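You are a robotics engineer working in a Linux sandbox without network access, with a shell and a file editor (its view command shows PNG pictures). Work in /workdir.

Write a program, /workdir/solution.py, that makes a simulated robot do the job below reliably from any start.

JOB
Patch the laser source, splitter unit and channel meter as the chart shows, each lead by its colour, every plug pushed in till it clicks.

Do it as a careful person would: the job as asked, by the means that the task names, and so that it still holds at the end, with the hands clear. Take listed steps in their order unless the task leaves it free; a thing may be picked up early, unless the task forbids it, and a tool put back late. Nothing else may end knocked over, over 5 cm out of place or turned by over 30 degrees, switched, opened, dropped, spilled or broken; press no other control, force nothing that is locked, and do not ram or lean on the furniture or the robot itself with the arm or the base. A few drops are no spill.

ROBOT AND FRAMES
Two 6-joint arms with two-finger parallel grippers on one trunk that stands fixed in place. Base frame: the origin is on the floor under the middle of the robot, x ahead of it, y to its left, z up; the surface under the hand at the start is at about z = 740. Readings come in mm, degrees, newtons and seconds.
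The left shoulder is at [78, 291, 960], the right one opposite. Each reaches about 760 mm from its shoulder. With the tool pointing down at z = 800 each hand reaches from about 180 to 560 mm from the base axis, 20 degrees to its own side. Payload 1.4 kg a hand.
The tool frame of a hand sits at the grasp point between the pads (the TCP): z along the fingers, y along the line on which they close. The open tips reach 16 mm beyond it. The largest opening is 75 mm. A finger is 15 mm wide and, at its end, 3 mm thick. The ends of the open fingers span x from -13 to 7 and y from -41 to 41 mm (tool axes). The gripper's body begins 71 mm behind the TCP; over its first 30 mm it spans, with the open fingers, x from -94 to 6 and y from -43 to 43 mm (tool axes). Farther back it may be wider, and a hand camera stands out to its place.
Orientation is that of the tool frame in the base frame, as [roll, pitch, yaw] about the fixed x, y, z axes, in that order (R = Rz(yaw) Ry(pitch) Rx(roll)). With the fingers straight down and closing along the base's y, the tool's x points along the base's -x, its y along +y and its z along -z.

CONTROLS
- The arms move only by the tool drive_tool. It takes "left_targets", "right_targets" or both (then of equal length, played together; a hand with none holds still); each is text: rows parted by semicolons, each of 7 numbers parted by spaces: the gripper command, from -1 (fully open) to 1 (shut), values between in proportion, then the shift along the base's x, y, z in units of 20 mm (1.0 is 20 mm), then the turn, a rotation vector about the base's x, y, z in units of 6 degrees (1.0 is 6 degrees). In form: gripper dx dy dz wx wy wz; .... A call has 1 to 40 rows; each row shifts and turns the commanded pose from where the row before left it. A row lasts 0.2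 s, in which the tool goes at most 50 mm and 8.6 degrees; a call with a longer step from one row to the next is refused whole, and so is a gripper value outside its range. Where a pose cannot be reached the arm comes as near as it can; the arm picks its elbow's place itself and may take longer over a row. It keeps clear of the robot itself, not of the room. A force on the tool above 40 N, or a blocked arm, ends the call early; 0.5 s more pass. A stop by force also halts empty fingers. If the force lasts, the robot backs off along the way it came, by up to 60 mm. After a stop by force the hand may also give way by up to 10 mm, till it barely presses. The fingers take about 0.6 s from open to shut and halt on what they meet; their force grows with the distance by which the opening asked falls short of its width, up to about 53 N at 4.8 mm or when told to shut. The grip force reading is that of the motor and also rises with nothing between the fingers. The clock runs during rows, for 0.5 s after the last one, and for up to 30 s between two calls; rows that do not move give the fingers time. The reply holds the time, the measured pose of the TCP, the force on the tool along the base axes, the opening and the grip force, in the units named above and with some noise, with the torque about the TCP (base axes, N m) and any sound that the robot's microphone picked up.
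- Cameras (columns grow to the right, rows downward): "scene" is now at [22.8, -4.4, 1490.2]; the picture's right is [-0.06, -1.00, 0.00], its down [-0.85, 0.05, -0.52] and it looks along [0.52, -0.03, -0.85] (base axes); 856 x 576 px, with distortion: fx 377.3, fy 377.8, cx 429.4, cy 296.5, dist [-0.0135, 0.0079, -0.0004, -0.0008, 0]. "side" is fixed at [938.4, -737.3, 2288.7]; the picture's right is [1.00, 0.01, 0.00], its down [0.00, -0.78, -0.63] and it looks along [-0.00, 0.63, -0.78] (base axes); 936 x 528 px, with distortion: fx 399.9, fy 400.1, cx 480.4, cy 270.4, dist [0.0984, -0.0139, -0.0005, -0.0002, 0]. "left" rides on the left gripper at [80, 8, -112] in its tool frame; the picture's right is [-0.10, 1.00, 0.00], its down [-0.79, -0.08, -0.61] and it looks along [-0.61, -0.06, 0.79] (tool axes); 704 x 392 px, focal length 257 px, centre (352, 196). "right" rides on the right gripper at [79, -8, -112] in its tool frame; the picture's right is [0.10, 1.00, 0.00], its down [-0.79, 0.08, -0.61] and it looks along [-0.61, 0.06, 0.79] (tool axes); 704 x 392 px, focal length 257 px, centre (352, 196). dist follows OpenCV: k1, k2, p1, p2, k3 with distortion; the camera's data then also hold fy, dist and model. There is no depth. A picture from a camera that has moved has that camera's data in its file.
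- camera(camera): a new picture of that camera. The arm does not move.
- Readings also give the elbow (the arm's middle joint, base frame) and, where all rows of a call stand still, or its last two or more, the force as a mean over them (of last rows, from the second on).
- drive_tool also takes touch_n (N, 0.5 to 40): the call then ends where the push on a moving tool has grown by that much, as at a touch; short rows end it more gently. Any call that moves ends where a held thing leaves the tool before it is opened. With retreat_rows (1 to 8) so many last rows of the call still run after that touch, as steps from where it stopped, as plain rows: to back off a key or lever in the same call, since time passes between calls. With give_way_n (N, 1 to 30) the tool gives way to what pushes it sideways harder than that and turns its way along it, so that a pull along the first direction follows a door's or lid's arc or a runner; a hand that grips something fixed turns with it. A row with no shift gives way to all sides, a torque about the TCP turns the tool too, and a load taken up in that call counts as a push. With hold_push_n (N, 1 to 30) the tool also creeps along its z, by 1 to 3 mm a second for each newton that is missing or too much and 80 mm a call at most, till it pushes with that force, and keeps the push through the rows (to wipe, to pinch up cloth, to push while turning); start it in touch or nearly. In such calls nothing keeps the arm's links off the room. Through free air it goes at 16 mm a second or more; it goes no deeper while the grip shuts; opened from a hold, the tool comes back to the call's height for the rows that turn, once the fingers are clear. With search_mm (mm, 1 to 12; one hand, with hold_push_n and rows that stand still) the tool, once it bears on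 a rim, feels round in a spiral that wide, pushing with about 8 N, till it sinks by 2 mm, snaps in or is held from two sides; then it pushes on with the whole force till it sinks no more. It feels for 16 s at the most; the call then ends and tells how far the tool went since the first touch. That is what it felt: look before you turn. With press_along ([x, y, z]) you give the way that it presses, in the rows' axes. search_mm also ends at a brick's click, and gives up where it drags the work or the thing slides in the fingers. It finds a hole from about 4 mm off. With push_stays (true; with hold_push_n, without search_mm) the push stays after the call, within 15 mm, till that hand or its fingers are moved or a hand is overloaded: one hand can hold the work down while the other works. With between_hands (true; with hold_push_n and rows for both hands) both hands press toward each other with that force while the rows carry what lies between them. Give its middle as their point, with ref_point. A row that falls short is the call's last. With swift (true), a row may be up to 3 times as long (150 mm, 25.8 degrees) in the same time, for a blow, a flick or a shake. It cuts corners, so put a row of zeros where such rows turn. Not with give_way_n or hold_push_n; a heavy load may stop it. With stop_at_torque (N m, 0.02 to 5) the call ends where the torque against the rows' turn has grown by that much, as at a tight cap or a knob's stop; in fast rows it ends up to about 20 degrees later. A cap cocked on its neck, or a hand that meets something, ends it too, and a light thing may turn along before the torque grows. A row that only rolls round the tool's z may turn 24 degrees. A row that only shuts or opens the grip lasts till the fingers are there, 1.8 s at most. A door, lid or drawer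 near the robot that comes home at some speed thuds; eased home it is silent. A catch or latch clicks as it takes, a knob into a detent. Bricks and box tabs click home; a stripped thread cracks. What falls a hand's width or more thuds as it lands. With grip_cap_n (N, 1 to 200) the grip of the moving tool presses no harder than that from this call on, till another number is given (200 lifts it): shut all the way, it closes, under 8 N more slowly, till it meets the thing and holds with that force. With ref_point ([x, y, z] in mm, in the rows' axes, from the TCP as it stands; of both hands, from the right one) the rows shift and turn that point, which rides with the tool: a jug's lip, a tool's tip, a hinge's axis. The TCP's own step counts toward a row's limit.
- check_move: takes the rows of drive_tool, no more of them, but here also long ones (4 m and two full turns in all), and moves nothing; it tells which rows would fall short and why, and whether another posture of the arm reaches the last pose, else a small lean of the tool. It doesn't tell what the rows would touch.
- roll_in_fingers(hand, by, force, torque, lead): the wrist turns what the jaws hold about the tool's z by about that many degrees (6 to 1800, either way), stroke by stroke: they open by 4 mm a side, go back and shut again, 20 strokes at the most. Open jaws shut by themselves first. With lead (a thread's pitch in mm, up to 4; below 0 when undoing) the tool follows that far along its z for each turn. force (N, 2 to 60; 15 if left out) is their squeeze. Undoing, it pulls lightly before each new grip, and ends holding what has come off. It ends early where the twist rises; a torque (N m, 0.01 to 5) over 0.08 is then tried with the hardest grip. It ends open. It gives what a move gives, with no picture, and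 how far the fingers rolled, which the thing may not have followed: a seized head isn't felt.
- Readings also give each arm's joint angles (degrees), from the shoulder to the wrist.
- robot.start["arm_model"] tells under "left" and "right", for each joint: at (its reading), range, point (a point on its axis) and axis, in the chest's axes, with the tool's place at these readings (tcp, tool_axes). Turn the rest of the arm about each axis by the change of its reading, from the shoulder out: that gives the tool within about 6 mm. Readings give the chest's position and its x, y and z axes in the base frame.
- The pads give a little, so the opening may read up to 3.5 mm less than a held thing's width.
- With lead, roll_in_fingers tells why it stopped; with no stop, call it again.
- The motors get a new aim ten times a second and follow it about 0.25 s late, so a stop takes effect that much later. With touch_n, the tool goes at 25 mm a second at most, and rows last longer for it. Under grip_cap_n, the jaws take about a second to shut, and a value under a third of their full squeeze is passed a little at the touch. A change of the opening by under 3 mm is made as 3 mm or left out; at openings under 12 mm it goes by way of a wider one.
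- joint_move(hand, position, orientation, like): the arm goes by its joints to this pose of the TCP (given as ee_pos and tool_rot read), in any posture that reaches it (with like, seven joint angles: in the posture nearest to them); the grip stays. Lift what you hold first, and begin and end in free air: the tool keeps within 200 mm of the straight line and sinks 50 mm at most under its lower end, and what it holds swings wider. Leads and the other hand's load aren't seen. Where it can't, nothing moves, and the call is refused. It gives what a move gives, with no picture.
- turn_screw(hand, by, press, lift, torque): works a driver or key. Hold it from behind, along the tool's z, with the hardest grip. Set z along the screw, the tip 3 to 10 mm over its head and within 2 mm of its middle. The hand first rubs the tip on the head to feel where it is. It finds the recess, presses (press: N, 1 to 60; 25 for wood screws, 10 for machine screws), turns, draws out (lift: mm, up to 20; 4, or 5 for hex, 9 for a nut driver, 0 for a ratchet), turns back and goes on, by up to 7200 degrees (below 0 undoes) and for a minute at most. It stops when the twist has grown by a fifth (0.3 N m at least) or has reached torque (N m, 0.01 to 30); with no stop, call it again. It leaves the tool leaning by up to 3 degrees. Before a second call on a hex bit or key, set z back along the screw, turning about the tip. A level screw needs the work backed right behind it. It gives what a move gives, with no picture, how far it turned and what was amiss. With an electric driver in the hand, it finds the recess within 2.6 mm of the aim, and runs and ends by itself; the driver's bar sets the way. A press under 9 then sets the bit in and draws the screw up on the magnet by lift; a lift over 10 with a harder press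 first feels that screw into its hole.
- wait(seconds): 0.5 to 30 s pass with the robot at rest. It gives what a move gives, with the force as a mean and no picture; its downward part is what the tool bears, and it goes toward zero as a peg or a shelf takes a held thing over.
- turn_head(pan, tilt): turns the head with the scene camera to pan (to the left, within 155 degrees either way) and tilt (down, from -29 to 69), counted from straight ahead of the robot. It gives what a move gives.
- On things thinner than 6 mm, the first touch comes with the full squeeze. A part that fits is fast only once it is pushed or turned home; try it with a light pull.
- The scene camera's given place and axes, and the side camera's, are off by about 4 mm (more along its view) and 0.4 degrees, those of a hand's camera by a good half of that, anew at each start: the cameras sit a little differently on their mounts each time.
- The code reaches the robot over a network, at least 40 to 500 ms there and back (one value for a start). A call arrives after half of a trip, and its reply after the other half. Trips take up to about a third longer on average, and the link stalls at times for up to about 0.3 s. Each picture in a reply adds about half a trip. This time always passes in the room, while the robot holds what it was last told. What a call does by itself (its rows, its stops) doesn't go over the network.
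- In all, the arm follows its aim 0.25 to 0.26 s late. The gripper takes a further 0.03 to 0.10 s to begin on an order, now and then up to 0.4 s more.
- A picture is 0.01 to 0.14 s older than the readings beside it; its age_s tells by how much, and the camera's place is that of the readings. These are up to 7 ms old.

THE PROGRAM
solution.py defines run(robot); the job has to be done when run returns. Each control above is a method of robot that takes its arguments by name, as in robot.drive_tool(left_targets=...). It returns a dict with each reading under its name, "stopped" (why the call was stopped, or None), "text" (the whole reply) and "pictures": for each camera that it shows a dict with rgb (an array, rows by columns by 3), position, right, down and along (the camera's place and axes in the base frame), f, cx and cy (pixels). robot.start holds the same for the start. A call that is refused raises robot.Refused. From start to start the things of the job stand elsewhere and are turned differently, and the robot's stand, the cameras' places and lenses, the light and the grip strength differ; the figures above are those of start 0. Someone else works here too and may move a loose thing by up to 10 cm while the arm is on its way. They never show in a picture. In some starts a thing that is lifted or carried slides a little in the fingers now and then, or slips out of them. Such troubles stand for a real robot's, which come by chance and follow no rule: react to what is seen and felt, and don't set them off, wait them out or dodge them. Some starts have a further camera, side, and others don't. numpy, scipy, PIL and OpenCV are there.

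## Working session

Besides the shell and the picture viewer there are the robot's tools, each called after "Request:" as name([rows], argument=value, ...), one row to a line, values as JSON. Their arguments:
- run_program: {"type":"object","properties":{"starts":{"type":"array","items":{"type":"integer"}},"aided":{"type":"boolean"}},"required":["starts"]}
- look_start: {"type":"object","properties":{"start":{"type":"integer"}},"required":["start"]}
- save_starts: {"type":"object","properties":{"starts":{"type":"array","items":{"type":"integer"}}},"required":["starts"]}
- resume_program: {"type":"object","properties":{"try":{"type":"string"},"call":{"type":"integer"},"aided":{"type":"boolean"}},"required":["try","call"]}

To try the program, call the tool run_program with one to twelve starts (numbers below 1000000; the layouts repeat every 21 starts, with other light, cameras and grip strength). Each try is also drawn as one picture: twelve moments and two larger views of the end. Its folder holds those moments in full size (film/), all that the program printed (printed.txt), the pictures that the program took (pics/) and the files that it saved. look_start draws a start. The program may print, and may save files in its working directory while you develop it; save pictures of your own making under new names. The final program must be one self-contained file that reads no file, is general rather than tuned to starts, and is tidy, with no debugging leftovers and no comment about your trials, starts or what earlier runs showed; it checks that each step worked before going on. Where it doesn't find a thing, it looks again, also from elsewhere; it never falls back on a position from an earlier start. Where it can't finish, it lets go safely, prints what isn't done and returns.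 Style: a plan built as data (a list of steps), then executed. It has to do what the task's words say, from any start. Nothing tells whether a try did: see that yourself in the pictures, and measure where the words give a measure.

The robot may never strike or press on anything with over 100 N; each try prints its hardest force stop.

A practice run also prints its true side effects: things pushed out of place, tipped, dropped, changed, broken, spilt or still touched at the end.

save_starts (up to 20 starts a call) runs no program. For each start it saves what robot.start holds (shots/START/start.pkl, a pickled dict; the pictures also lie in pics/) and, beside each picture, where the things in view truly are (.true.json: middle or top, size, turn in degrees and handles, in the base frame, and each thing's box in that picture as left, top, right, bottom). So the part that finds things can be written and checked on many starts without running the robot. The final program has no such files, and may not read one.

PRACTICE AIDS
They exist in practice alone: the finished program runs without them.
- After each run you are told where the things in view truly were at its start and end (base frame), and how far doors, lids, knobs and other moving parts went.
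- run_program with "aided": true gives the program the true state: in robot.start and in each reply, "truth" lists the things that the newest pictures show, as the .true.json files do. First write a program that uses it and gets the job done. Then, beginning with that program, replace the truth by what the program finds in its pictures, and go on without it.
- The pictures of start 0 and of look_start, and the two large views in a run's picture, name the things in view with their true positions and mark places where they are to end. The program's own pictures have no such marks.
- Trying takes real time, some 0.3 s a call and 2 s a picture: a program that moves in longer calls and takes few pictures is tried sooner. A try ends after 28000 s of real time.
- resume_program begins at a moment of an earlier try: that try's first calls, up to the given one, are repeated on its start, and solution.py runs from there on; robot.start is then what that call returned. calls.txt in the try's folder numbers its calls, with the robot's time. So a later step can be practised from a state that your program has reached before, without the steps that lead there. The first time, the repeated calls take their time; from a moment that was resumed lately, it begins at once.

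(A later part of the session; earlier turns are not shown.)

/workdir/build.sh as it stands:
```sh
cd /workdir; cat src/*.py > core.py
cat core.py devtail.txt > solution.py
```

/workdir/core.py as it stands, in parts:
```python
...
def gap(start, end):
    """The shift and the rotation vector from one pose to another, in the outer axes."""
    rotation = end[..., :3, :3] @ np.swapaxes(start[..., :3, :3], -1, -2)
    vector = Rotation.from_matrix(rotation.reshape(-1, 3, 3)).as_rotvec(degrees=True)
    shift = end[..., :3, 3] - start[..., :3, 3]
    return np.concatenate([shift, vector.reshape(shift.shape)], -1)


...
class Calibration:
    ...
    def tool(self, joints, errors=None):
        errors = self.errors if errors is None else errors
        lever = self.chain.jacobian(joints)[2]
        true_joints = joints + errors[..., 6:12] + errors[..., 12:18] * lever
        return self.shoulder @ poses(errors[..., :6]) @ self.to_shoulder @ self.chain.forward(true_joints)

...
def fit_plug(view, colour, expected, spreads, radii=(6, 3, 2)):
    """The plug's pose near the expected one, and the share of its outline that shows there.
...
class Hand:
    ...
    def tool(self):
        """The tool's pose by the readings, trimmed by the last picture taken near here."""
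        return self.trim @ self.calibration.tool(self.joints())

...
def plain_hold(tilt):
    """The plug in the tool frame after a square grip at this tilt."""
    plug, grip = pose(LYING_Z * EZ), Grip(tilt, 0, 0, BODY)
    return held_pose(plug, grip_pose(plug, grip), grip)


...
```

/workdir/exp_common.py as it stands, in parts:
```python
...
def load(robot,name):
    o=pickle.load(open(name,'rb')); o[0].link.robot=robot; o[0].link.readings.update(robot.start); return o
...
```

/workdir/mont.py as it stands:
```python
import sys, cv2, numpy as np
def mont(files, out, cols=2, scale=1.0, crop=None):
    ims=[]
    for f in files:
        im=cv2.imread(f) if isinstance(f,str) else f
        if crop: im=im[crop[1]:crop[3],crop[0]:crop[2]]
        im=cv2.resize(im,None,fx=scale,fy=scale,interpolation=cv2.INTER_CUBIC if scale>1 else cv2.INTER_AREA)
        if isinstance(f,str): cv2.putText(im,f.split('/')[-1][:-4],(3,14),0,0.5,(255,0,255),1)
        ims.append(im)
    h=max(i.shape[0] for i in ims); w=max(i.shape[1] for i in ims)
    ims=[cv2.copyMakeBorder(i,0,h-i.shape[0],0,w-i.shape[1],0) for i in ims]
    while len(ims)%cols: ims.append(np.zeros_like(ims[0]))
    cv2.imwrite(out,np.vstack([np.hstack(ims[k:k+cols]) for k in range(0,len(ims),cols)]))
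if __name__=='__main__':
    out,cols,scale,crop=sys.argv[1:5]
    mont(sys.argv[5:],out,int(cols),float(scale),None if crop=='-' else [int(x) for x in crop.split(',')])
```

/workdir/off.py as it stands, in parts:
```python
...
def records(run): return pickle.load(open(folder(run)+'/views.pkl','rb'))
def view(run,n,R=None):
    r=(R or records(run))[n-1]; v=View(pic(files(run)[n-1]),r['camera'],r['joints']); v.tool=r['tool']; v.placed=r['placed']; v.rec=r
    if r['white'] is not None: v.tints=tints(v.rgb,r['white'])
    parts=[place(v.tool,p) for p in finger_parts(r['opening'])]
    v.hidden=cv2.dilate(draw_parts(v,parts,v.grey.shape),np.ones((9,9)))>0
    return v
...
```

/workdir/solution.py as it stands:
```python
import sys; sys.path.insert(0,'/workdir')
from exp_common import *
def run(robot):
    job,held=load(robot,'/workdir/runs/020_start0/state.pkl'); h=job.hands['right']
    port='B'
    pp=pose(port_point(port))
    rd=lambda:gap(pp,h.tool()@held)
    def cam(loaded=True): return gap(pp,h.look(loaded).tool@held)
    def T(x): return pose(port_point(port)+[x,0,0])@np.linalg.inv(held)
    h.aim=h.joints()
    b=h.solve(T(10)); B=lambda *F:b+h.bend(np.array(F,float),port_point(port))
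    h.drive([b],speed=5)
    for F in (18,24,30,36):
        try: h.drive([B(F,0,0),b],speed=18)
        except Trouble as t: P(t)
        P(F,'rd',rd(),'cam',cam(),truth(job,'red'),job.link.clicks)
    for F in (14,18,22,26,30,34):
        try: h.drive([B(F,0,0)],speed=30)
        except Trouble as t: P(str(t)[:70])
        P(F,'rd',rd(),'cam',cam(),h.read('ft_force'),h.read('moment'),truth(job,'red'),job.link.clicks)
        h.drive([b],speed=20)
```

View /workdir/start0/pics/000_scene.png

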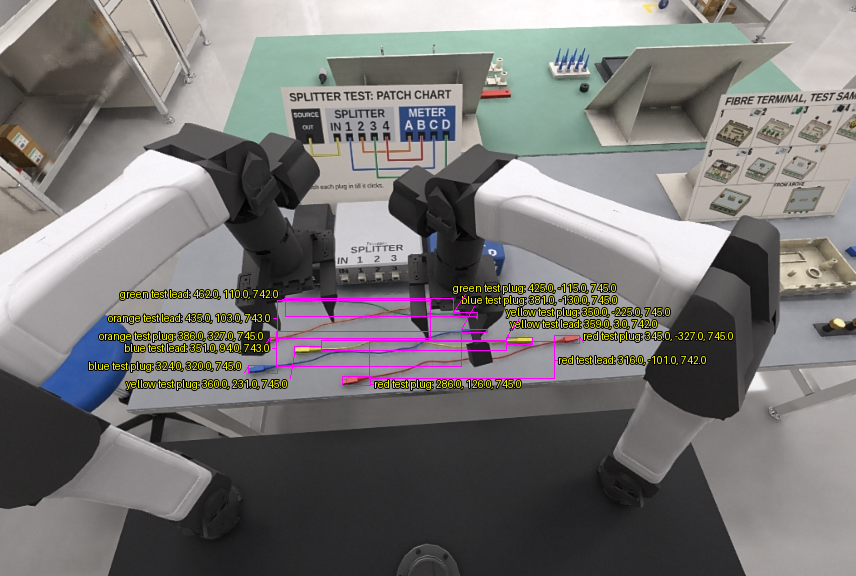

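```bash
cd /workdir && ls runs runs/019_start0 && cat runs/019_start0/dev.txt | cut -c1-170 | head -150; python3 -c "
import json
t=json.load(open('shots/0/pics/000_scene.true.json'))
print(t.keys())
for x in t['things']: print({k:v for k,v in x.items() if k!='box'})
" | cut -c1-260
```

```text
runs:
003_start0
004_start0
005_start0
005_start1
006_start0
007_start0
008_start0
009_start0
010_start0
011_start0
012_start0
013_start0
014_start0
015_start0
016_start0
017_start0
018_start0
018_start4
019_start0
020_start0
021_start0
022_start0
023_start0
024_start0
025_start0
026_start0
027_start0

runs/019_start0:
calls.txt
dev.txt
film
film.png
pics
printed.txt
solution.py
views.pkl
[  17 p  8    17] cal left [524.39  71.88 739.19] 8 ['OUT', 'IN', '1', '2', '3', '4', 'A', 'B', 'C', 'D']
[  36 p 17    40] cal right [509.12  76.81 738.16] 8 ['OUT', 'IN', '1', '2', '3', '4', 'A', 'B', 'C', 'D']
[  45 p 21    52] [('A', [-19.0, -222.0]), ('D', [-84.0, -216.0]), ('C', [-125.0, -232.0]), ('OUT', [-145.0, 182.0]), ('IN', [-156.0, -327.0]), ('3', [-3.0, 285.0]), ('4'
[  47 p 22    61]  fetch orange A [ -27.9  -210.27    5.08] -81 left Grip(tilt=35, skew=0, lean=0, along=-22.5) 0.1
[  50 p 23    64] TROUBLE A the orange plug is not where it was
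[  55 p 24    69]  fetch orange A [ -19.57 -216.27    6.08] -81 left Grip(tilt=35, skew=0, lean=10, along=-22.5) 1.7
[  64 p 26    77]   touch 0.33 share 0.98 miss [ 1.51 -0.27  0.05] False
[  65 p 26    79]   opening 10.4
[  67 p 27    80]   hold 0.94 [ 5.72 -0.43 -2.88 -0.65 -0.59 -0.53] 10.4
[  70 p 28    86]   hold 0.89 [ 2.08 -0.1  -1.13  0.11  1.27  0.24] 10.4
[  76 p 29    90]   hold 0.84 [ 3.08  0.09 -0.24  0.35 -2.71  0.23] 10.2
[  85 p 31    98]   enter [-2.79 -0.    2.42] [-0.91  0.02  2.42]
[  86 p 31   100]   push 7 [3.41 0.35 2.87] 0
[  87 p 31   101]   push 9.5 [4.72 0.06 3.28] 0
[  88 p 31   102]   push 12 [5.96 0.25 3.29] 0
[  89 p 31   104]   push 14 [ 7.59 -0.46  3.23] 0
[  90 p 31   106]   push 16 [ 9.92 -1.25  3.64] 0
[  91 p 31   108]   push 18 [10.48  0.42 -2.6 ] 0
[  92 p 31   111]    the left arm stopped: stopped in row 7 (left hand): the arm was blocked; the commanded pose is now the measured one
[  94 p 32   111] TROUBLE A the marks round port A do not show
[ 101 p 34   123]  fetch orange A [-118.81  267.22    5.42] 95 left Grip(tilt=30, skew=0, lean=0, along=-22.5) 0.4
[ 111 p 36   132]   touch 0.74 share 0.99 miss [ 2.19 -0.35  0.01] False
[ 116 p 37   136]   touch -0.34 share 0.94 miss [ 2.37 -3.24  0.06] False
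[ 120 p 38   140]   touch -2.07 share 0.91 miss [ 0.52 -1.37  0.18] False
[ 121 p 38   141]   opening 10.2
[ 123 p 39   143]   hold 0.94 [ 7.43 -0.5  -3.44  0.34 -0.57 -0.28] 10.2
[ 126 p 40   149]   hold 0.85 [ 6.75 -0.07 -3.59 -0.09  0.96  0.1 ] 10.2
[ 132 p 41   154]   hold 0.74 [  0.11  -0.07   0.85   1.51 -10.35  -0.82] 10.2
[ 141 p 43   166]   enter [-6.96  0.96 12.79] [-6.95  1.02 12.79]
[ 147 p 43   178] TROUBLE A the left arm stopped: left hand out of reach, approached as far as the arm can: row 7 (row 7: the arm would meet the robot's body; short by 5.
[ 159 p 47   194] TROUBLE A the orange plug is not where it was
[ 164 p 49   201] TROUBLE A no hand can take the orange plug where it lies
[ 165 p 49   203] TROUBLE A no hand can take the orange plug where it lies
[ 168 p 50   208]  fetch green D [ -82.59 -217.11    4.5 ] -93 right Grip(tilt=35, skew=24, lean=0, along=-22.5) 2.1
[ 176 p 52   216]   touch 0.12 share 0.9 miss [-1.53  0.83 -0.  ] True
[ 177 p 52   218]   opening 10.2
[ 179 p 53   219]   hold 0.89 [ 3.93  0.81 -0.69  0.43 -0.71  0.3 ] 10.2
[ 182 p 54   224]   hold 0.82 [ 0.24  0.09 -0.16 -0.08 -0.3   0.18] 10.2
[ 186 p 55   228]   hold 0.82 [ 5.11  0.22 -1.22  0.66 -2.43 -0.12] 10.2
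[ 195 p 57   235]   enter [-0.95  1.69 -1.49] [-0.89  1.7  -1.53]
[ 200 p 58   240]   hold 0.8 [ 3.06  0.14 -1.28 -0.08 -0.11 -0.01] 10.2
[ 209 p 60   248]   enter [-1.92  1.83 -1.28] [-1.62  1.92 -1.39]
[ 214 p 61   252]   hold 0.77 [ 2.99  0.14 -1.41  0.13  0.57  0.03] 10.2
[ 223 p 63   260]   enter [-1.63  1.72 -1.43] [-1.55  1.73 -1.39]
[ 229 p 64   265]   hold 0.77 [ 1.65  0.03 -0.71  0.54  0.61  0.  ] 10.2
[ 238 p 66   273]   enter [-2.11  2.28 -0.66] [-1.65  2.44 -1.01]
[ 243 p 67   278]   hold 0.78 [ 2.26  0.26 -0.74 -0.1  -1.35  0.15] 10.2
[ 252 p 69   286]   enter [-1.46  1.74 -0.63] [-1.38  1.76 -0.68]
[ 256 p 70   289]   hold 0.8 [ 3.37  0.04 -1.37  0.11  0.33 -0.04] 10.2
[ 265 p 72   297]   enter [-2.26  0.76 -0.64] [-2.18  0.77 -0.68]
[ 267 p 72   300] TROUBLE D the green plug does not find the mouth of port D
[ 274 p 74   308]  fetch green D [   0.49 -271.87    4.71] -7 right Grip(tilt=35, skew=0, lean=0, along=-22.5) 0.1
[ 283 p 76   316]   touch 0.14 share 0.94 miss [-0.17 -0.71  0.  ] True
[ 284 p 76   318]   opening 10.4
[ 286 p 77   319]   hold 0.91 [-0.13  0.58 -1.16 -0.56  1.58  0.05] 10.4
[ 289 p 78   322]   hold 0.85 [-2.3  -0.12  0.16 -0.97  2.14  0.28] 10.2
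[ 293 p 79   326]   hold 0.84 [-2.   -0.11  1.05 -0.76 -1.56  0.08] 10.2
[ 302 p 81   334]   enter [ 0.02  0.47 -0.58] [ 0.03  0.48 -0.58]
[ 306 p 82   337]   hold 0.92 [-0.04 -0.02  0.04 -0.57 -0.54 -0.18] 10.2
[ 315 p 84   345]   enter [-2.13  1.63 -0.17] [-2.06  1.66 -0.14]
[ 320 p 85   350]   hold 0.84 [-1.02 -0.06  0.32 -0.71  0.27  0.08] 10.2
[ 329 p 87   357]   enter [-1.54  1.96 -0.67] [-1.42  1.99 -0.65]
[ 335 p 88   363]   hold 0.89 [-0.7  -0.07  0.23 -0.02  0.03 -0.06] 10.2
[ 344 p 90   371]   enter [-1.86  1.66 -0.68] [-1.76  1.67 -0.6 ]
[ 349 p 91   375]   hold 0.84 [-0.82 -0.02  0.23  0.05  0.27  0.19] 10.2
[ 358 p 93   383]   enter [-1.47  2.08  0.21] [-1.47  2.08  0.24]
[ 362 p 94   387]   hold 0.86 [-0.43 -0.05  0.12 -0.33 -0.06 -0.05] 10.2
[ 371 p 96   394]   enter [-1.84  1.84  0.21] [-1.82  1.84  0.27]
[ 373 p 96   397] TROUBLE D the green plug does not find the mouth of port D
[ 380 p 98   406]  fetch green D [  -5.31 -266.52    4.87] -2 right Grip(tilt=35, skew=0, lean=0, along=-22.5) 0.1
[ 389 p100   414]   touch -0.06 share 0.87 miss [0.39 0.31 0.  ] True
[ 390 p100   416]   opening 10.2
[ 392 p101   417]   hold 0.8 [ 0.83  0.68 -2.15 -0.18  5.61  0.32] 10.2
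[ 395 p102   420]   hold 0.86 [ 0.29  0.32 -0.75  0.02  1.73  0.66] 10.2
[ 398 p103   423]   hold 0.85 [ 3.07 -0.   -0.03  0.08 -2.01 -0.16] 10.2
[ 407 p105   430]   enter [-1.09  0.99 -0.38] [-0.99  1.   -0.39]
[ 411 p106   434]   hold 0.87 [ 1.97  0.14 -0.63  0.22  0.68  0.16] 10.2
[ 420 p108   442]   enter [-1.41  1.92 -1.01] [-1.43  1.93 -1.03]
[ 425 p109   446]   hold 0.88 [ 2.68  0.12 -0.72  0.15 -0.01  0.06] 10.2
[ 434 p111   454]   enter [-1.75  2.2  -0.86] [-1.67  2.2  -0.79]
[ 438 p112   458]   hold 0.87 [ 1.95  0.16 -0.49  0.15  0.15  0.11] 10.2
[ 447 p114   465]   enter [-1.81  2.44 -1.38] [-1.74  2.47 -1.37]
[ 452 p115   470]   hold 0.86 [ 2.67  0.06 -0.68 -0.1  -0.05  0.11] 10.2
[ 461 p117   477]   enter [-1.34  0.48  1.  ] [0.35 0.5  0.85]
[ 462 p117   479]   push 7 [ 5.05 -1.76  1.69] 0
[ 463 p117   481]   push 9.5 [ 6.45 -1.98  2.05] 0
[ 464 p117   482]   push 12 [ 7.06 -2.24  2.52] 0
[ 465 p117   484]   push 14 [ 8.73 -2.46  2.63] 0
[ 466 p117   487]   push 16 [ 9.39 -2.4   2.92] 0
[ 467 p117   489]    the right arm stopped: stopped in row 8 (right hand): the arm was blocked; the commanded pose is now the measured one
[ 469 p118   490]   seated False [4.14 0.49 0.56]
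[ 475 p120   499]  fetch blue C [-122.38 -233.07    4.72] -80 right Grip(tilt=25, skew=0, lean=-10, along=-22.5) 8.8
[ 484 p122   507]   touch -2.11 share 0.99 miss [4.13 0.9  0.16] True
[ 490 p123   512]   touch -2.66 share 0.97 miss [-0.38  0.68 -0.  ] True
[ 491 p123   514]   opening 10.4
[ 493 p124   515]   hold 0.89 [ 4.37  0.47 -2.07  0.92  0.18  0.23] 10.4
[ 496 p125   520]   hold 0.72 [ 4.97  0.33  0.46  0.78 -9.03  0.1 ] 10.4
[ 499 p126   522]   hold 0.86 [ 4.61 -0.   -6.76 -1.57  5.86  0.15] 10.4
[ 508 p128   530]   enter [-3.97 -0.18 -1.47] [-3.95 -0.18 -1.41]
[ 513 p129   535]   hold 0.85 [ 4.48  0.48 -2.54  0.59 -1.34  0.2 ] 10.2
[ 522 p131   542]   enter [0.65 0.46 1.25] [2.47 0.46 1.21]
[ 523 p131   544]   push 7 [ 6.53 -2.05  1.17] 0
[ 524 p131   546]   push 9.5 [ 7.02 -1.85  1.61] 0
[ 525 p131   548]   push 12 [ 7.75 -2.35  2.06] 0
[ 526 p131   550]   push 14 [ 8.8  -2.51  1.65] 0
[ 527 p131   552]    the right arm stopped: stopped in row 8 (right hand): the arm was blocked; the commanded pose is now the measured one
[ 529 p132   553]   seated False [2.91 0.4  0.33]
[ 536 p134   565]  fetch yellow OUT [-146.14  184.02    4.64] 89 left Grip(tilt=35, skew=0, lean=0, along=-22.5) 0.1
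[ 544 p136   572]   touch 0.53 share 0.96 miss [-3.11  0.48  0.07] False
[ 552 p137   578]   touch 0.33 share 0.97 miss [ 1.2  -2.62  0.11] False
[ 553 p137   580]   opening 10.2
[ 555 p138   582]   hold 0.95 [-0.92 -0.37  0.27  0.3   0.66 -0.16] 10.2
[ 558 p139   587]   hold 0.91 [-3.44  0.36  1.7   0.76 -2.22  0.12] 10.2
[ 563 p140   592]   hold 0.88 [-2.11  0.    1.04  0.69 -0.89  0.02] 10.2
[ 572 p142   600]   enter [-0.91 -2.97 -0.07] [-0.83 -2.99 -0.06]
[ 576 p143   603]   hold 0.87 [-0.49  0.12  0.3   0.31 -0.63  0.27] 10.2
[ 585 p145   612]   enter [-1.62 -2.04 -0.93] [-1.59 -2.06 -0.91]
[ 589 p146   615]   hold 0.9 [-1.26  0.16  0.46 -0.04  0.22  0.13] 10.2
[ 598 p148   623]   enter [-1.66 -0.36 -0.26] [-1.59 -0.38 -0.24]
[ 602 p149   627]   hold 0.87 [-0.7  -0.05  0.34  0.47 -0.42 -0.1 ] 10.2
[ 611 p151   635]   enter [-1.66 -1.61 -0.42] [-1.76 -1.58 -0.34]
[ 615 p152   639]   hold 0.85 [-0.18 -0.    0.07  0.06  0.03 -0.  ] 10.2
[ 624 p154   647]   enter [-1.29 -0.7  -1.17] [-1.4  -0.64 -0.96]
[ 629 p155   651]   hold 0.84 [-1.66  0.14  0.58 -0.1   0.7  -0.03] 10.2
[ 638 p157   659]   enter [-1.79 -1.12 -1.94] [-1.61 -1.22 -1.93]
[ 640 p157   662] TROUBLE OUT the yellow plug does not find the mouth of port OUT
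[ 647 p159   671]  fetch yellow OUT [ -3.34 166.3    4.76] -3 left Grip(tilt=35, skew=0, lean=0, along=-22.5) 0.1
[ 656 p161   679]   touch 0.39 share 0.95 miss [ 4.09 -0.26  0.02] True
[ 661 p162   683]   touch -0.72 share 0.88 miss [-0.63 -0.28 -0.  ] True
[ 662 p162   685]   opening 10.4
[ 664 p163   687]   hold 0.86 [ 0.3  -0.13 -0.76  0.36  0.17  0.03] 10.2
[ 667 p164   690]   hold 0.92 [-0.26 -0.09  0.24 -0.65  0.08 -0.26] 10.2
[ 673 p165   696]   hold 0.95 [ 1.55  0.   -0.35 -0.   -0.65  0.07] 10.2
[ 682 p167   704]   enter [-2.5  -2.16 -1.58] [-2.5  -2.14 -1.58]
[ 687 p168   708]   hold 0.89 [ 0.53  0.11 -0.2   0.77 -0.2   0.32] 10.2
[ 696 p170   716]   enter [-1.5  -1.46 -1.8 ] [-1.26 -1.51 -1.42]
[ 701 p171   721]   hold 0.89 [ 0.84  0.08 -0.32  0.6  -0.42  0.13] 10.2
[ 710 p173   729]   enter [-1.65 -1.99 -0.64] [-1.8  -1.91 -0.72]
[ 714 p174   732]   hold 0.91 [ 1.63 -0.2  -0.54 -0.72 -0.45 -0.11] 10.2
[ 723 p176   740]   enter [0.86 0.03 1.03] [1.51 0.05 1.06]
[ 724 p176   742]   push 7 [2.96 3.21 1.87] 0
[ 725 p176   744]   push 9.5 [3.85 3.16 2.52] 0
[ 726 p176   745]   push 12 [4.96 3.11 2.48] 0
[ 727 p176   747]   push 14 [7.82 3.21 2.06] 0
[ 728 p176   750]   push 16 [8.78 3.09 1.67] 0
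[ 729 p176   752]   push 18 [9.57 3.1  1.31] 0
[ 730 p176   754]    the left arm stopped: stopped in row 8 (left hand): the arm was blocked; the commanded pose is now the measured one
[ 732 p177   755]   seated False [ 4.32 -0.02 -1.32]
[ 738 p179   764] TROUBLE IN the yellow plug is not where it was
[ 750 p183   785]  fetch yellow IN [-154.68 -242.06    4.73] -94 left Grip(tilt=35, skew=0, lean=0, along=-22.5) 0.1
dict_keys(['time_s', 'things'])
{'name': 'red test lead', 'centre': [316.0, -101.0, 742.0], 'corners': [[290.0, 98.0, 745.0], [290.0, 98.0, 745.0], [341.0, -299.0, 745.0], [341.0, -299.0, 745.0]], 'top_z': 745.0}
{'name': 'red test plug', 'centre': [286.0, 126.0, 745.0], 'size': [11.0, 10.0, 57.0], 'yaw': 7.0, 'tilt': 90, 'foot_top_z': [740.0, 750.0]}
{'name': 'red test plug', 'centre': [345.0, -327.0, 745.0], 'size': [11.0, 10.0, 57.0], 'yaw': -173.0, 'tilt': 90, 'foot_top_z': [740.0, 750.0]}
{'name': 'yellow test lead', 'centre': [359.0, 3.0, 742.0], 'corners': [[359.0, 202.0, 745.0], [351.0, -196.0, 745.0], [351.0, -196.0, 745.0], [359.0, 202.0, 745.0]], 'top_z': 745.0}
{'name': 'yellow test plug', 'centre': [360.0, 231.0, 745.0], 'size': [11.0, 10.0, 57.0], 'yaw': -1.0, 'tilt': 90, 'foot_top_z': [740.0, 750.0]}
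{'name': 'yellow test plug', 'centre': [350.0, -225.0, 745.0], 'size': [11.0, 10.0, 57.0], 'yaw': 179.0, 'tilt': 90, 'foot_top_z': [740.0, 750.0]}
{'name': 'blue test lead', 'centre': [351.0, 94.0, 743.0], 'corners': [[327.0, 292.0, 745.0], [327.0, 292.0, 745.0], [381.0, -101.0, 745.0], [381.0, -101.0, 745.0]], 'top_z': 745.0}
{'name': 'blue test plug', 'centre': [324.0, 320.0, 745.0], 'size': [11.0, 10.0, 57.0], 'yaw': 7.0, 'tilt': 90, 'foot_top_z': [740.0, 750.0]}
{'name': 'blue test plug', 'centre': [381.0, -130.0, 745.0], 'size': [11.0, 10.0, 57.0], 'yaw': -180.0, 'tilt': 90, 'foot_top_z': [740.0, 750.0]}
{'name': 'green test lead', 'centre': [462.0, 110.0, 742.0], 'corners': [[495.0, 306.0, 745.0], [427.0, -87.0, 745.0], [427.0, -87.0, 745.0], [495.0, 306.0, 745.0]], 'top_z': 745.0}
{'name': 'green test plug', 'centre': [499.0, 335.0, 745.0], 'size': [11.0, 10.0, 57.0], 'yaw': -9.0, 'tilt': 90, 'foot_top_z': [740.0, 750.0]}
{'name': 'green test plug', 'centre': [425.0, -115.0, 745.0], 'size': [11.0, 10.0, 57.0], 'yaw': 176.0, 'tilt': 90, 'foot_top_z': [740.0, 750.0]}
{'name': 'orange test lead', 'centre': [435.0, 103.0, 743.0], 'corners': [[392.0, 299.0, 745.0], [392.0, 299.0, 745.0], [477.0, -93.0, 745.0], [477.0, -93.0, 745.0]], 'top_z': 745.0}
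{'name': 'orange test plug', 'centre': [386.0, 327.0, 745.0], 'size': [11.0, 10.0, 57.0], 'yaw': 12.0, 'tilt': 90, 'foot_top_z': [740.0, 750.0]}
{'name': 'orange test plug', 'centre': [482.0, -121.0, 745.0], 'size': [11.0, 10.0, 57.0], 'yaw': -170.0, 'tilt': 90, 'foot_top_z': [740.0, 750.0]}
```

```bash
cd /workdir && sh build.sh && python3 off.py 019_start0 123,124,125,126,129,27,29,41,55 3 3 270,100,430,290 && cat runs/026_start0/dev.txt runs/027_start0/dev.txt | cut -c1-230 | tail -40
```

```text
[   1 p  1   254] start [ 1.66  0.14 -0.25  0.32  0.37  0.4 ] [ 1.4  -0.21 -0.42  0.43  0.66  0.42] [([480.0, -109.0, 782.0], -90.0, 89)]
[   3 p  2   256] (0, 0, 0) rd [ 1.63  0.46 -0.28  0.16  0.57  0.48] cam [ 1.42 -0.19 -0.44  0.2   0.77  0.4 ] [-1.1, -1.2, 1.2] [0.06, 0.01, 0.0] [ 0.27  0.17  0.02 -0.07  0.1   0.05]
[   5 p  3   258] (6, 0, 0) rd [ 4.11 -0.97  0.89 -0.41 -0.22 -0.13] cam [ 2.01 -0.2  -0.41 -0.39  0.34  0.15] [-6.6, -1.2, -0.8] [0.04, 0.12, 0.0] [-1.1  -0.87 -1.96 -1.25  0.32  0.01]
[   7 p  4   261] (12, 0, 0) rd [ 8.36 -1.68  1.71 -0.42 -1.01 -0.53] cam [ 4.35 -0.18 -0.43 -0.54 -0.18 -0.03] [-10.4, 0.1, -1.3] [-0.02, 0.14, -0.01] [-2.08 -2.17 -3.71 -2.35  0.66  0.02]
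[   8 p  4   264] the right arm stopped: stopped in row 7 (right hand): the arm was blocked; the commanded pose is now the measured one
[   9 p  5   264] (12, 0, 2) rd [ 4.83 -0.93 -0.07 -0.58 -0.32 -0.14] cam [ 4.46 -0.18 -0.45 -0.55  0.01  0.01] [1.6, -0.4, -1.3] [-0.08, 0.1, 0.01] [0. 0. 0. 0. 0. 0.]
[  10 p  5   268] the right arm stopped: stopped in row 16 (right hand): the arm was blocked; the commanded pose is now the measured one
[  11 p  6   268] (12, 0, 4) rd [ 4.92 -0.85 -0.24 -0.25 -0.32 -0.11] cam [ 4.57 -0.18 -0.42 -0.24 -0.08 -0.01] [0.1, -0.1, -1.2] [-0.04, 0.01, 0.04] [0. 0. 0. 0. 0. 0.]
[  12 p  6   273] the right arm stopped: stopped in row 17 (right hand): the arm was blocked; the commanded pose is now the measured one
[  13 p  7   273] (12, 0, 6) rd [ 5.03 -0.86  0.03 -0.09 -0.42 -0.19] cam [ 4.64 -0.18 -0.41 -0.08 -0.08 -0.04] [0.3, 0.0, -1.7] [0.01, 0.1, 0.05] [0. 0. 0. 0. 0. 0.]
[  14 p  7   277] the right arm stopped: stopped in row 16 (right hand): the arm was blocked; the commanded pose is now the measured one
[  15 p  8   277] (12, 2, 3) rd [ 4.88 -0.7  -0.15 -0.08 -0.12 -0.29] cam [ 4.69 -0.18 -0.4  -0.06  0.14 -0.19] [1.1, 0.2, -2.2] [-0.05, 0.05, 0.0] [0. 0. 0. 0. 0. 0.]
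[  16 p  8   282] the right arm stopped: stopped in row 15 (right hand): the arm was blocked; the commanded pose is now the measured one
[  17 p  9   282] (12, -2, 3) rd [ 5.21 -0.91 -0.03 -0.   -0.32 -0.34] cam [ 4.74 -0.19 -0.4   0.   -0.05 -0.22] [0.0, 1.3, -1.5] [-0.04, 0.11, 0.05] [0. 0. 0. 0. 0. 0.]
[  19 p 10   285] (12, -2, 0) rd [ 8.77 -2.86  1.51 -0.01 -1.11 -0.83] cam [ 4.79 -0.19 -0.39  0.04 -0.27 -0.23] [-14.2, 1.6, -0.4] [0.05, 0.11, 0.04] [-2.64 -1.85 -3.81 -2.04  1.04 -0.08]
[  21 p 11   287] (12, 2, 0) rd [ 8.57 -1.18  1.96  0.23 -1.21 -0.76] cam [ 4.81 -0.17 -0.38  0.07 -0.3  -0.29] [-12.1, -3.6, 0.8] [0.0, 0.16, -0.07] [-1.05 -2.12 -4.64 -2.46  0.36  0.05]
[  23 p 12   290] (12, 0, -3) rd [ 8.26 -1.93  1.01  0.07 -1.11 -0.78] cam [ 4.84 -0.17 -0.4   0.07 -0.32 -0.27] [-9.8, 1.2, 3.2] [-0.03, 0.09, -0.03] [-1.89 -0.69 -3.37 -1.91  0.6  -0.03]
[  25 p 13   292] (12, 0, 0) rd [ 8.67 -1.83  1.56  0.15 -1.21 -0.82] cam [ 4.86 -0.17 -0.39  0.05 -0.31 -0.26] [-12.2, -1.3, -1.1] [0.01, 0.12, -0.02] [-1.88 -2.01 -4.3  -2.23  0.69 -0.03]
[  27 p 14   296] (0, 0, 0) rd [ 5.16 -0.07 -0.07 -0.01 -0.62 -0.24] cam [ 4.89 -0.19 -0.39 -0.01 -0.24 -0.25] [-0.2, -0.2, -0.2] [-0.03, -0.01, 0.0] [ 0.07 -0.12 -0.33  0.16 -0.08 -0.01]
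[   3 p  1   259] 18 rd [ 6.72 -0.66 -0.6  -1.15  0.56  0.16] cam [ 6.17 -0.19 -0.51 -1.12  0.76  0.3 ] [([484.0, -109.0, 783.0], -90.0, 89)] 0
[   5 p  2   264] 24 rd [ 9.82 -0.76  0.37 -1.07  0.06  0.11] cam [ 9.11 -0.16 -0.54 -1.08  0.4   0.28] [([487.0, -109.0, 782.0], -90.0, 89)] 1
[   6 p  2   268] the right arm stopped: stopped in row 16 (right hand): the arm was blocked; the commanded pose is now the measured one
[   7 p  3   268] 30 rd [10.93 -1.09 -0.07 -0.16  0.47  0.05] cam [10.21 -0.15 -0.55 -0.11  0.72  0.15] [([488.0, -109.0, 782.0], -90.0, 89)] 1
[   8 p  3   271] the right arm stopped: stopped in row 14 (right hand): the arm was blocked; the commanded pose is now the measured one
[   9 p  4   271] 36 rd [11.16 -1.07  0.12 -0.08  0.86  0.01] cam [10.19 -0.16 -0.6  -0.01  1.22  0.14] [([488.0, -109.0, 783.0], -90.0, 88)] 1
[  11 p  5   273] 14 rd [15.25 -2.12  2.16 -0.57 -0.62 -0.64] cam [10.25 -0.18 -0.55 -0.57  0.44  0.01] [-16.8, -2.2, 2.3] [0.14, 0.08, 0.06] [([488.0, -109.0, 782.0], -90.0, 89)] 1
[  13 p  5   277] the right arm stopped: stopped in row 5 (right hand): the arm was bloc
[  14 p  6   277] 18 rd [10.88 -1.06 -0.11 -0.49 -0.43 -0.08] cam [10.31 -0.18 -0.5  -0.51 -0.18  0.05] [0.3, 0.2, -2.8] [-0.09, 0.13, 0.03] [([488.0, -109.0, 782.0], -90.0, 90)] 1
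[  16 p  6   280] the right arm stopped: stopped in row 6 (right hand): the arm was bloc
[  17 p  7   280] 22 rd [10.85 -1.15 -0.22 -0.57 -0.23 -0.04] cam [10.27 -0.17 -0.52 -0.49  0.09  0.1 ] [0.9, 0.6, -3.2] [-0.05, -0.02, -0.04] [([488.0, -109.0, 782.0], -90.0, 90)] 1
[  19 p  7   284] the right arm stopped: stopped in row 7 (right hand): the arm was bloc
[  20 p  8   284] 26 rd [10.74 -1.2  -0.2  -0.08  0.37  0.01] cam [10.24 -0.17 -0.55 -0.01  0.6   0.11] [-0.1, 0.4, -3.4] [-0.06, 0.04, -0.03] [([488.0, -109.0, 782.0], -90.0, 89)] 1
[  22 p  8   287] the right arm stopped: stopped in row 9 (right hand): the arm was bloc
[  23 p  9   287] 30 rd [10.94 -1.2   0.17  0.5   0.86 -0.09] cam [10.26 -0.18 -0.56  0.58  1.08  0.09] [-0.9, -0.8, -4.8] [0.01, -0.03, -0.02] [([488.0, -109.0, 783.0], -90.0, 88)] 1
[  25 p  9   290] the right arm stopped: stopped in row 9 (right hand): the arm was bloc
[  26 p 10   290] 34 rd [11.01 -0.99  0.38  0.    0.57 -0.04] cam [10.22 -0.15 -0.54  0.1   0.94  0.09] [-2.4, -0.8, -1.6] [0.06, -0.01, -0.06] [([488.0, -109.0, 783.0], -90.0, 89)] 1
```

View /workdir/v/a.png

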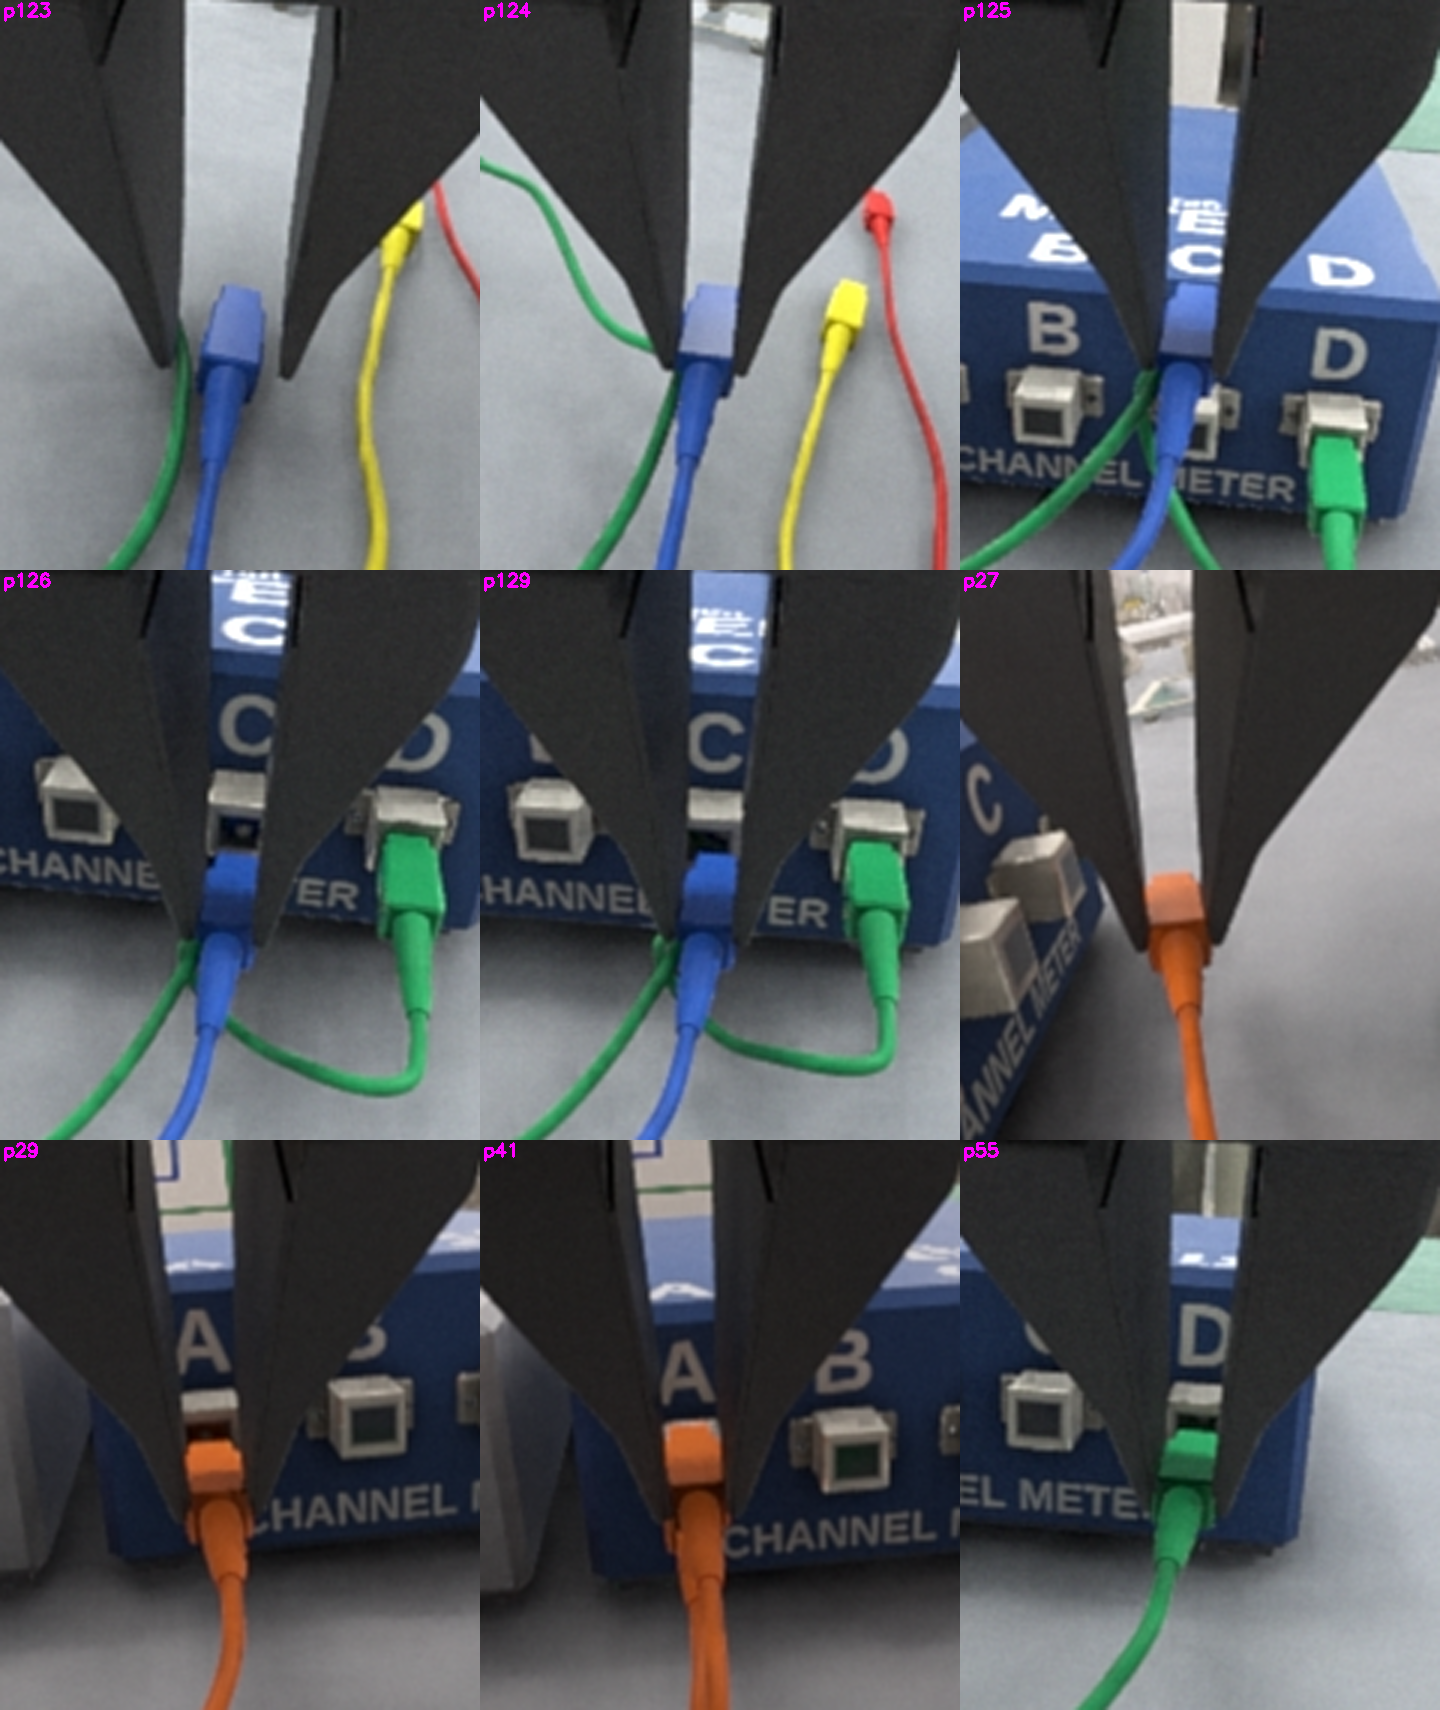

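```bash
cd /workdir && cat > t_hold.py <<'E'
from off import *
R=records('019_start0')
import re
col=None;tilt=35
for l in open('runs/019_start0/dev.txt'):
    m=re.search(r'fetch (\w+) .*tilt=(\d+), skew=(-?\d+), lean=(-?\d+), along=(\S+)\)',l)
    if m: col=m[1]; tilt=int(m[2]); k=0; print(col,m[2],m[3],m[4],m[5])
    if ' hold ' in l:
        k+=1
        if k>3: continue
        n=int(re.search(r'p\s*(\d+)',l)[1]); v=view('019_start0',n,R); held=plain_hold(tilt)
        p,s=fit_plug(v,col,v.tool@held,(0.2,0.5,3,1,8,1),(10,6,3,2))
        g=gap(np.eye(4),np.linalg.inv(v.tool@held)@p)
        print('   ',n,round(s,2),g[[1,2,4]],'boot z',round((np.linalg.inv(v.tool@held)@p@[-50,0,0,1])[2],2))
E
python3 t_hold.py
```

```text
orange 35 0 0 -22.5
orange 35 0 10 -22.5
    27 0.88 [-0.22 -1.31  0.97] boot z -0.47
    28 0.88 [-0.23 -1.5   2.22] boot z 0.44
    29 0.76 [-0.08 -0.66 -1.42] boot z -1.9
orange 30 0 0 -22.5
    39 0.78 [-0.35  0.53  1.98] boot z 2.25
    40 0.66 [-0.14  0.08  2.75] boot z 2.49
    41 0.73 [-0.3   1.33 -9.68] boot z -7.07
green 35 24 0 -22.5
    53 0.84 [0.56 0.39 1.31] boot z 1.52
    54 0.79 [ 0.47  0.49 -0.47] boot z 0.07
    55 0.65 [ 0.54  0.98 -0.81] boot z 0.27
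green 35 0 0 -22.5
    77 0.86 [ 0.54 -0.82  1.63] boot z 0.61
    78 0.84 [ 0.45 -1.33  2.84] boot z 1.15
    79 0.86 [ 0.42 -0.87  1.36] boot z 0.32
green 35 0 0 -22.5
    101 0.81 [ 0.67 -0.45  5.81] boot z 4.61
    102 0.83 [ 0.87 -1.07  6.87] boot z 4.9
    103 0.83 [ 0.75 -0.56  6.02] boot z 4.68
blue 25 0 -10 -22.5
    124 0.83 [-0.08 -2.51  1.6 ] boot z -1.11
    125 0.69 [-0.1   0.43 -5.38] boot z -4.25
    126 0.77 [-0.09 -2.44 -0.44] boot z -2.82
yellow 35 0 0 -22.5
    138 0.92 [-0.41 -0.05 -0.04] boot z -0.09
    139 0.86 [-0.07  0.59 -3.21] boot z -2.22
    140 0.86 [-0.24  0.71 -3.92] boot z -2.71
yellow 35 0 0 -22.5
    163 0.86 [-0.07 -0.47  0.49] boot z -0.04
    164 0.89 [-0.03 -0.29  0.33] boot z 0.0
    165 0.92 [-0.13 -0.19  0.31] boot z 0.08
yellow 35 0 0 -22.5
    186 0.85 [-0.11  0.71  0.7 ] boot z 1.32
    187 0.86 [-0.05  0.74  0.34] boot z 1.04
    188 0.93 [-0.31  1.36 -0.98] boot z 0.5
green 0 180 0 -42
    196 0.29 [  2.4  -10.14   7.2 ] boot z -3.87
green 35 0 0 -22.5
    200 0.87 [-0.21  0.75  3.26] boot z 3.59
    201 0.86 [-0.32  1.29 -0.23] boot z 1.09
    202 0.87 [-0.31  1.74 -1.44] boot z 0.48
red 35 0 0 -22.5
    231 0.87 [ 0.22  0.19 -2.78] boot z -2.24
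    232 0.8 [ 0.29  0.4  -4.35] boot z -3.39
    233 0.79 [ 0.15  0.67 -5.23] boot z -3.89
blue 35 0 0 -22.5
    259 0.82 [ 0.2  -0.64  0.55] boot z -0.16
    260 0.86 [ 0.1  -0.45 -0.57] boot z -0.95
    261 0.75 [ 0.15  0.04 -2.52] boot z -2.16
red 35 0 0 -22.5
    281 0.75 [0.52 0.05 2.23] boot z 1.99
    282 0.82 [ 0.32  0.05 -0.97] boot z -0.79
    283 0.79 [ 0.32  0.53 -1.08] boot z -0.42
```

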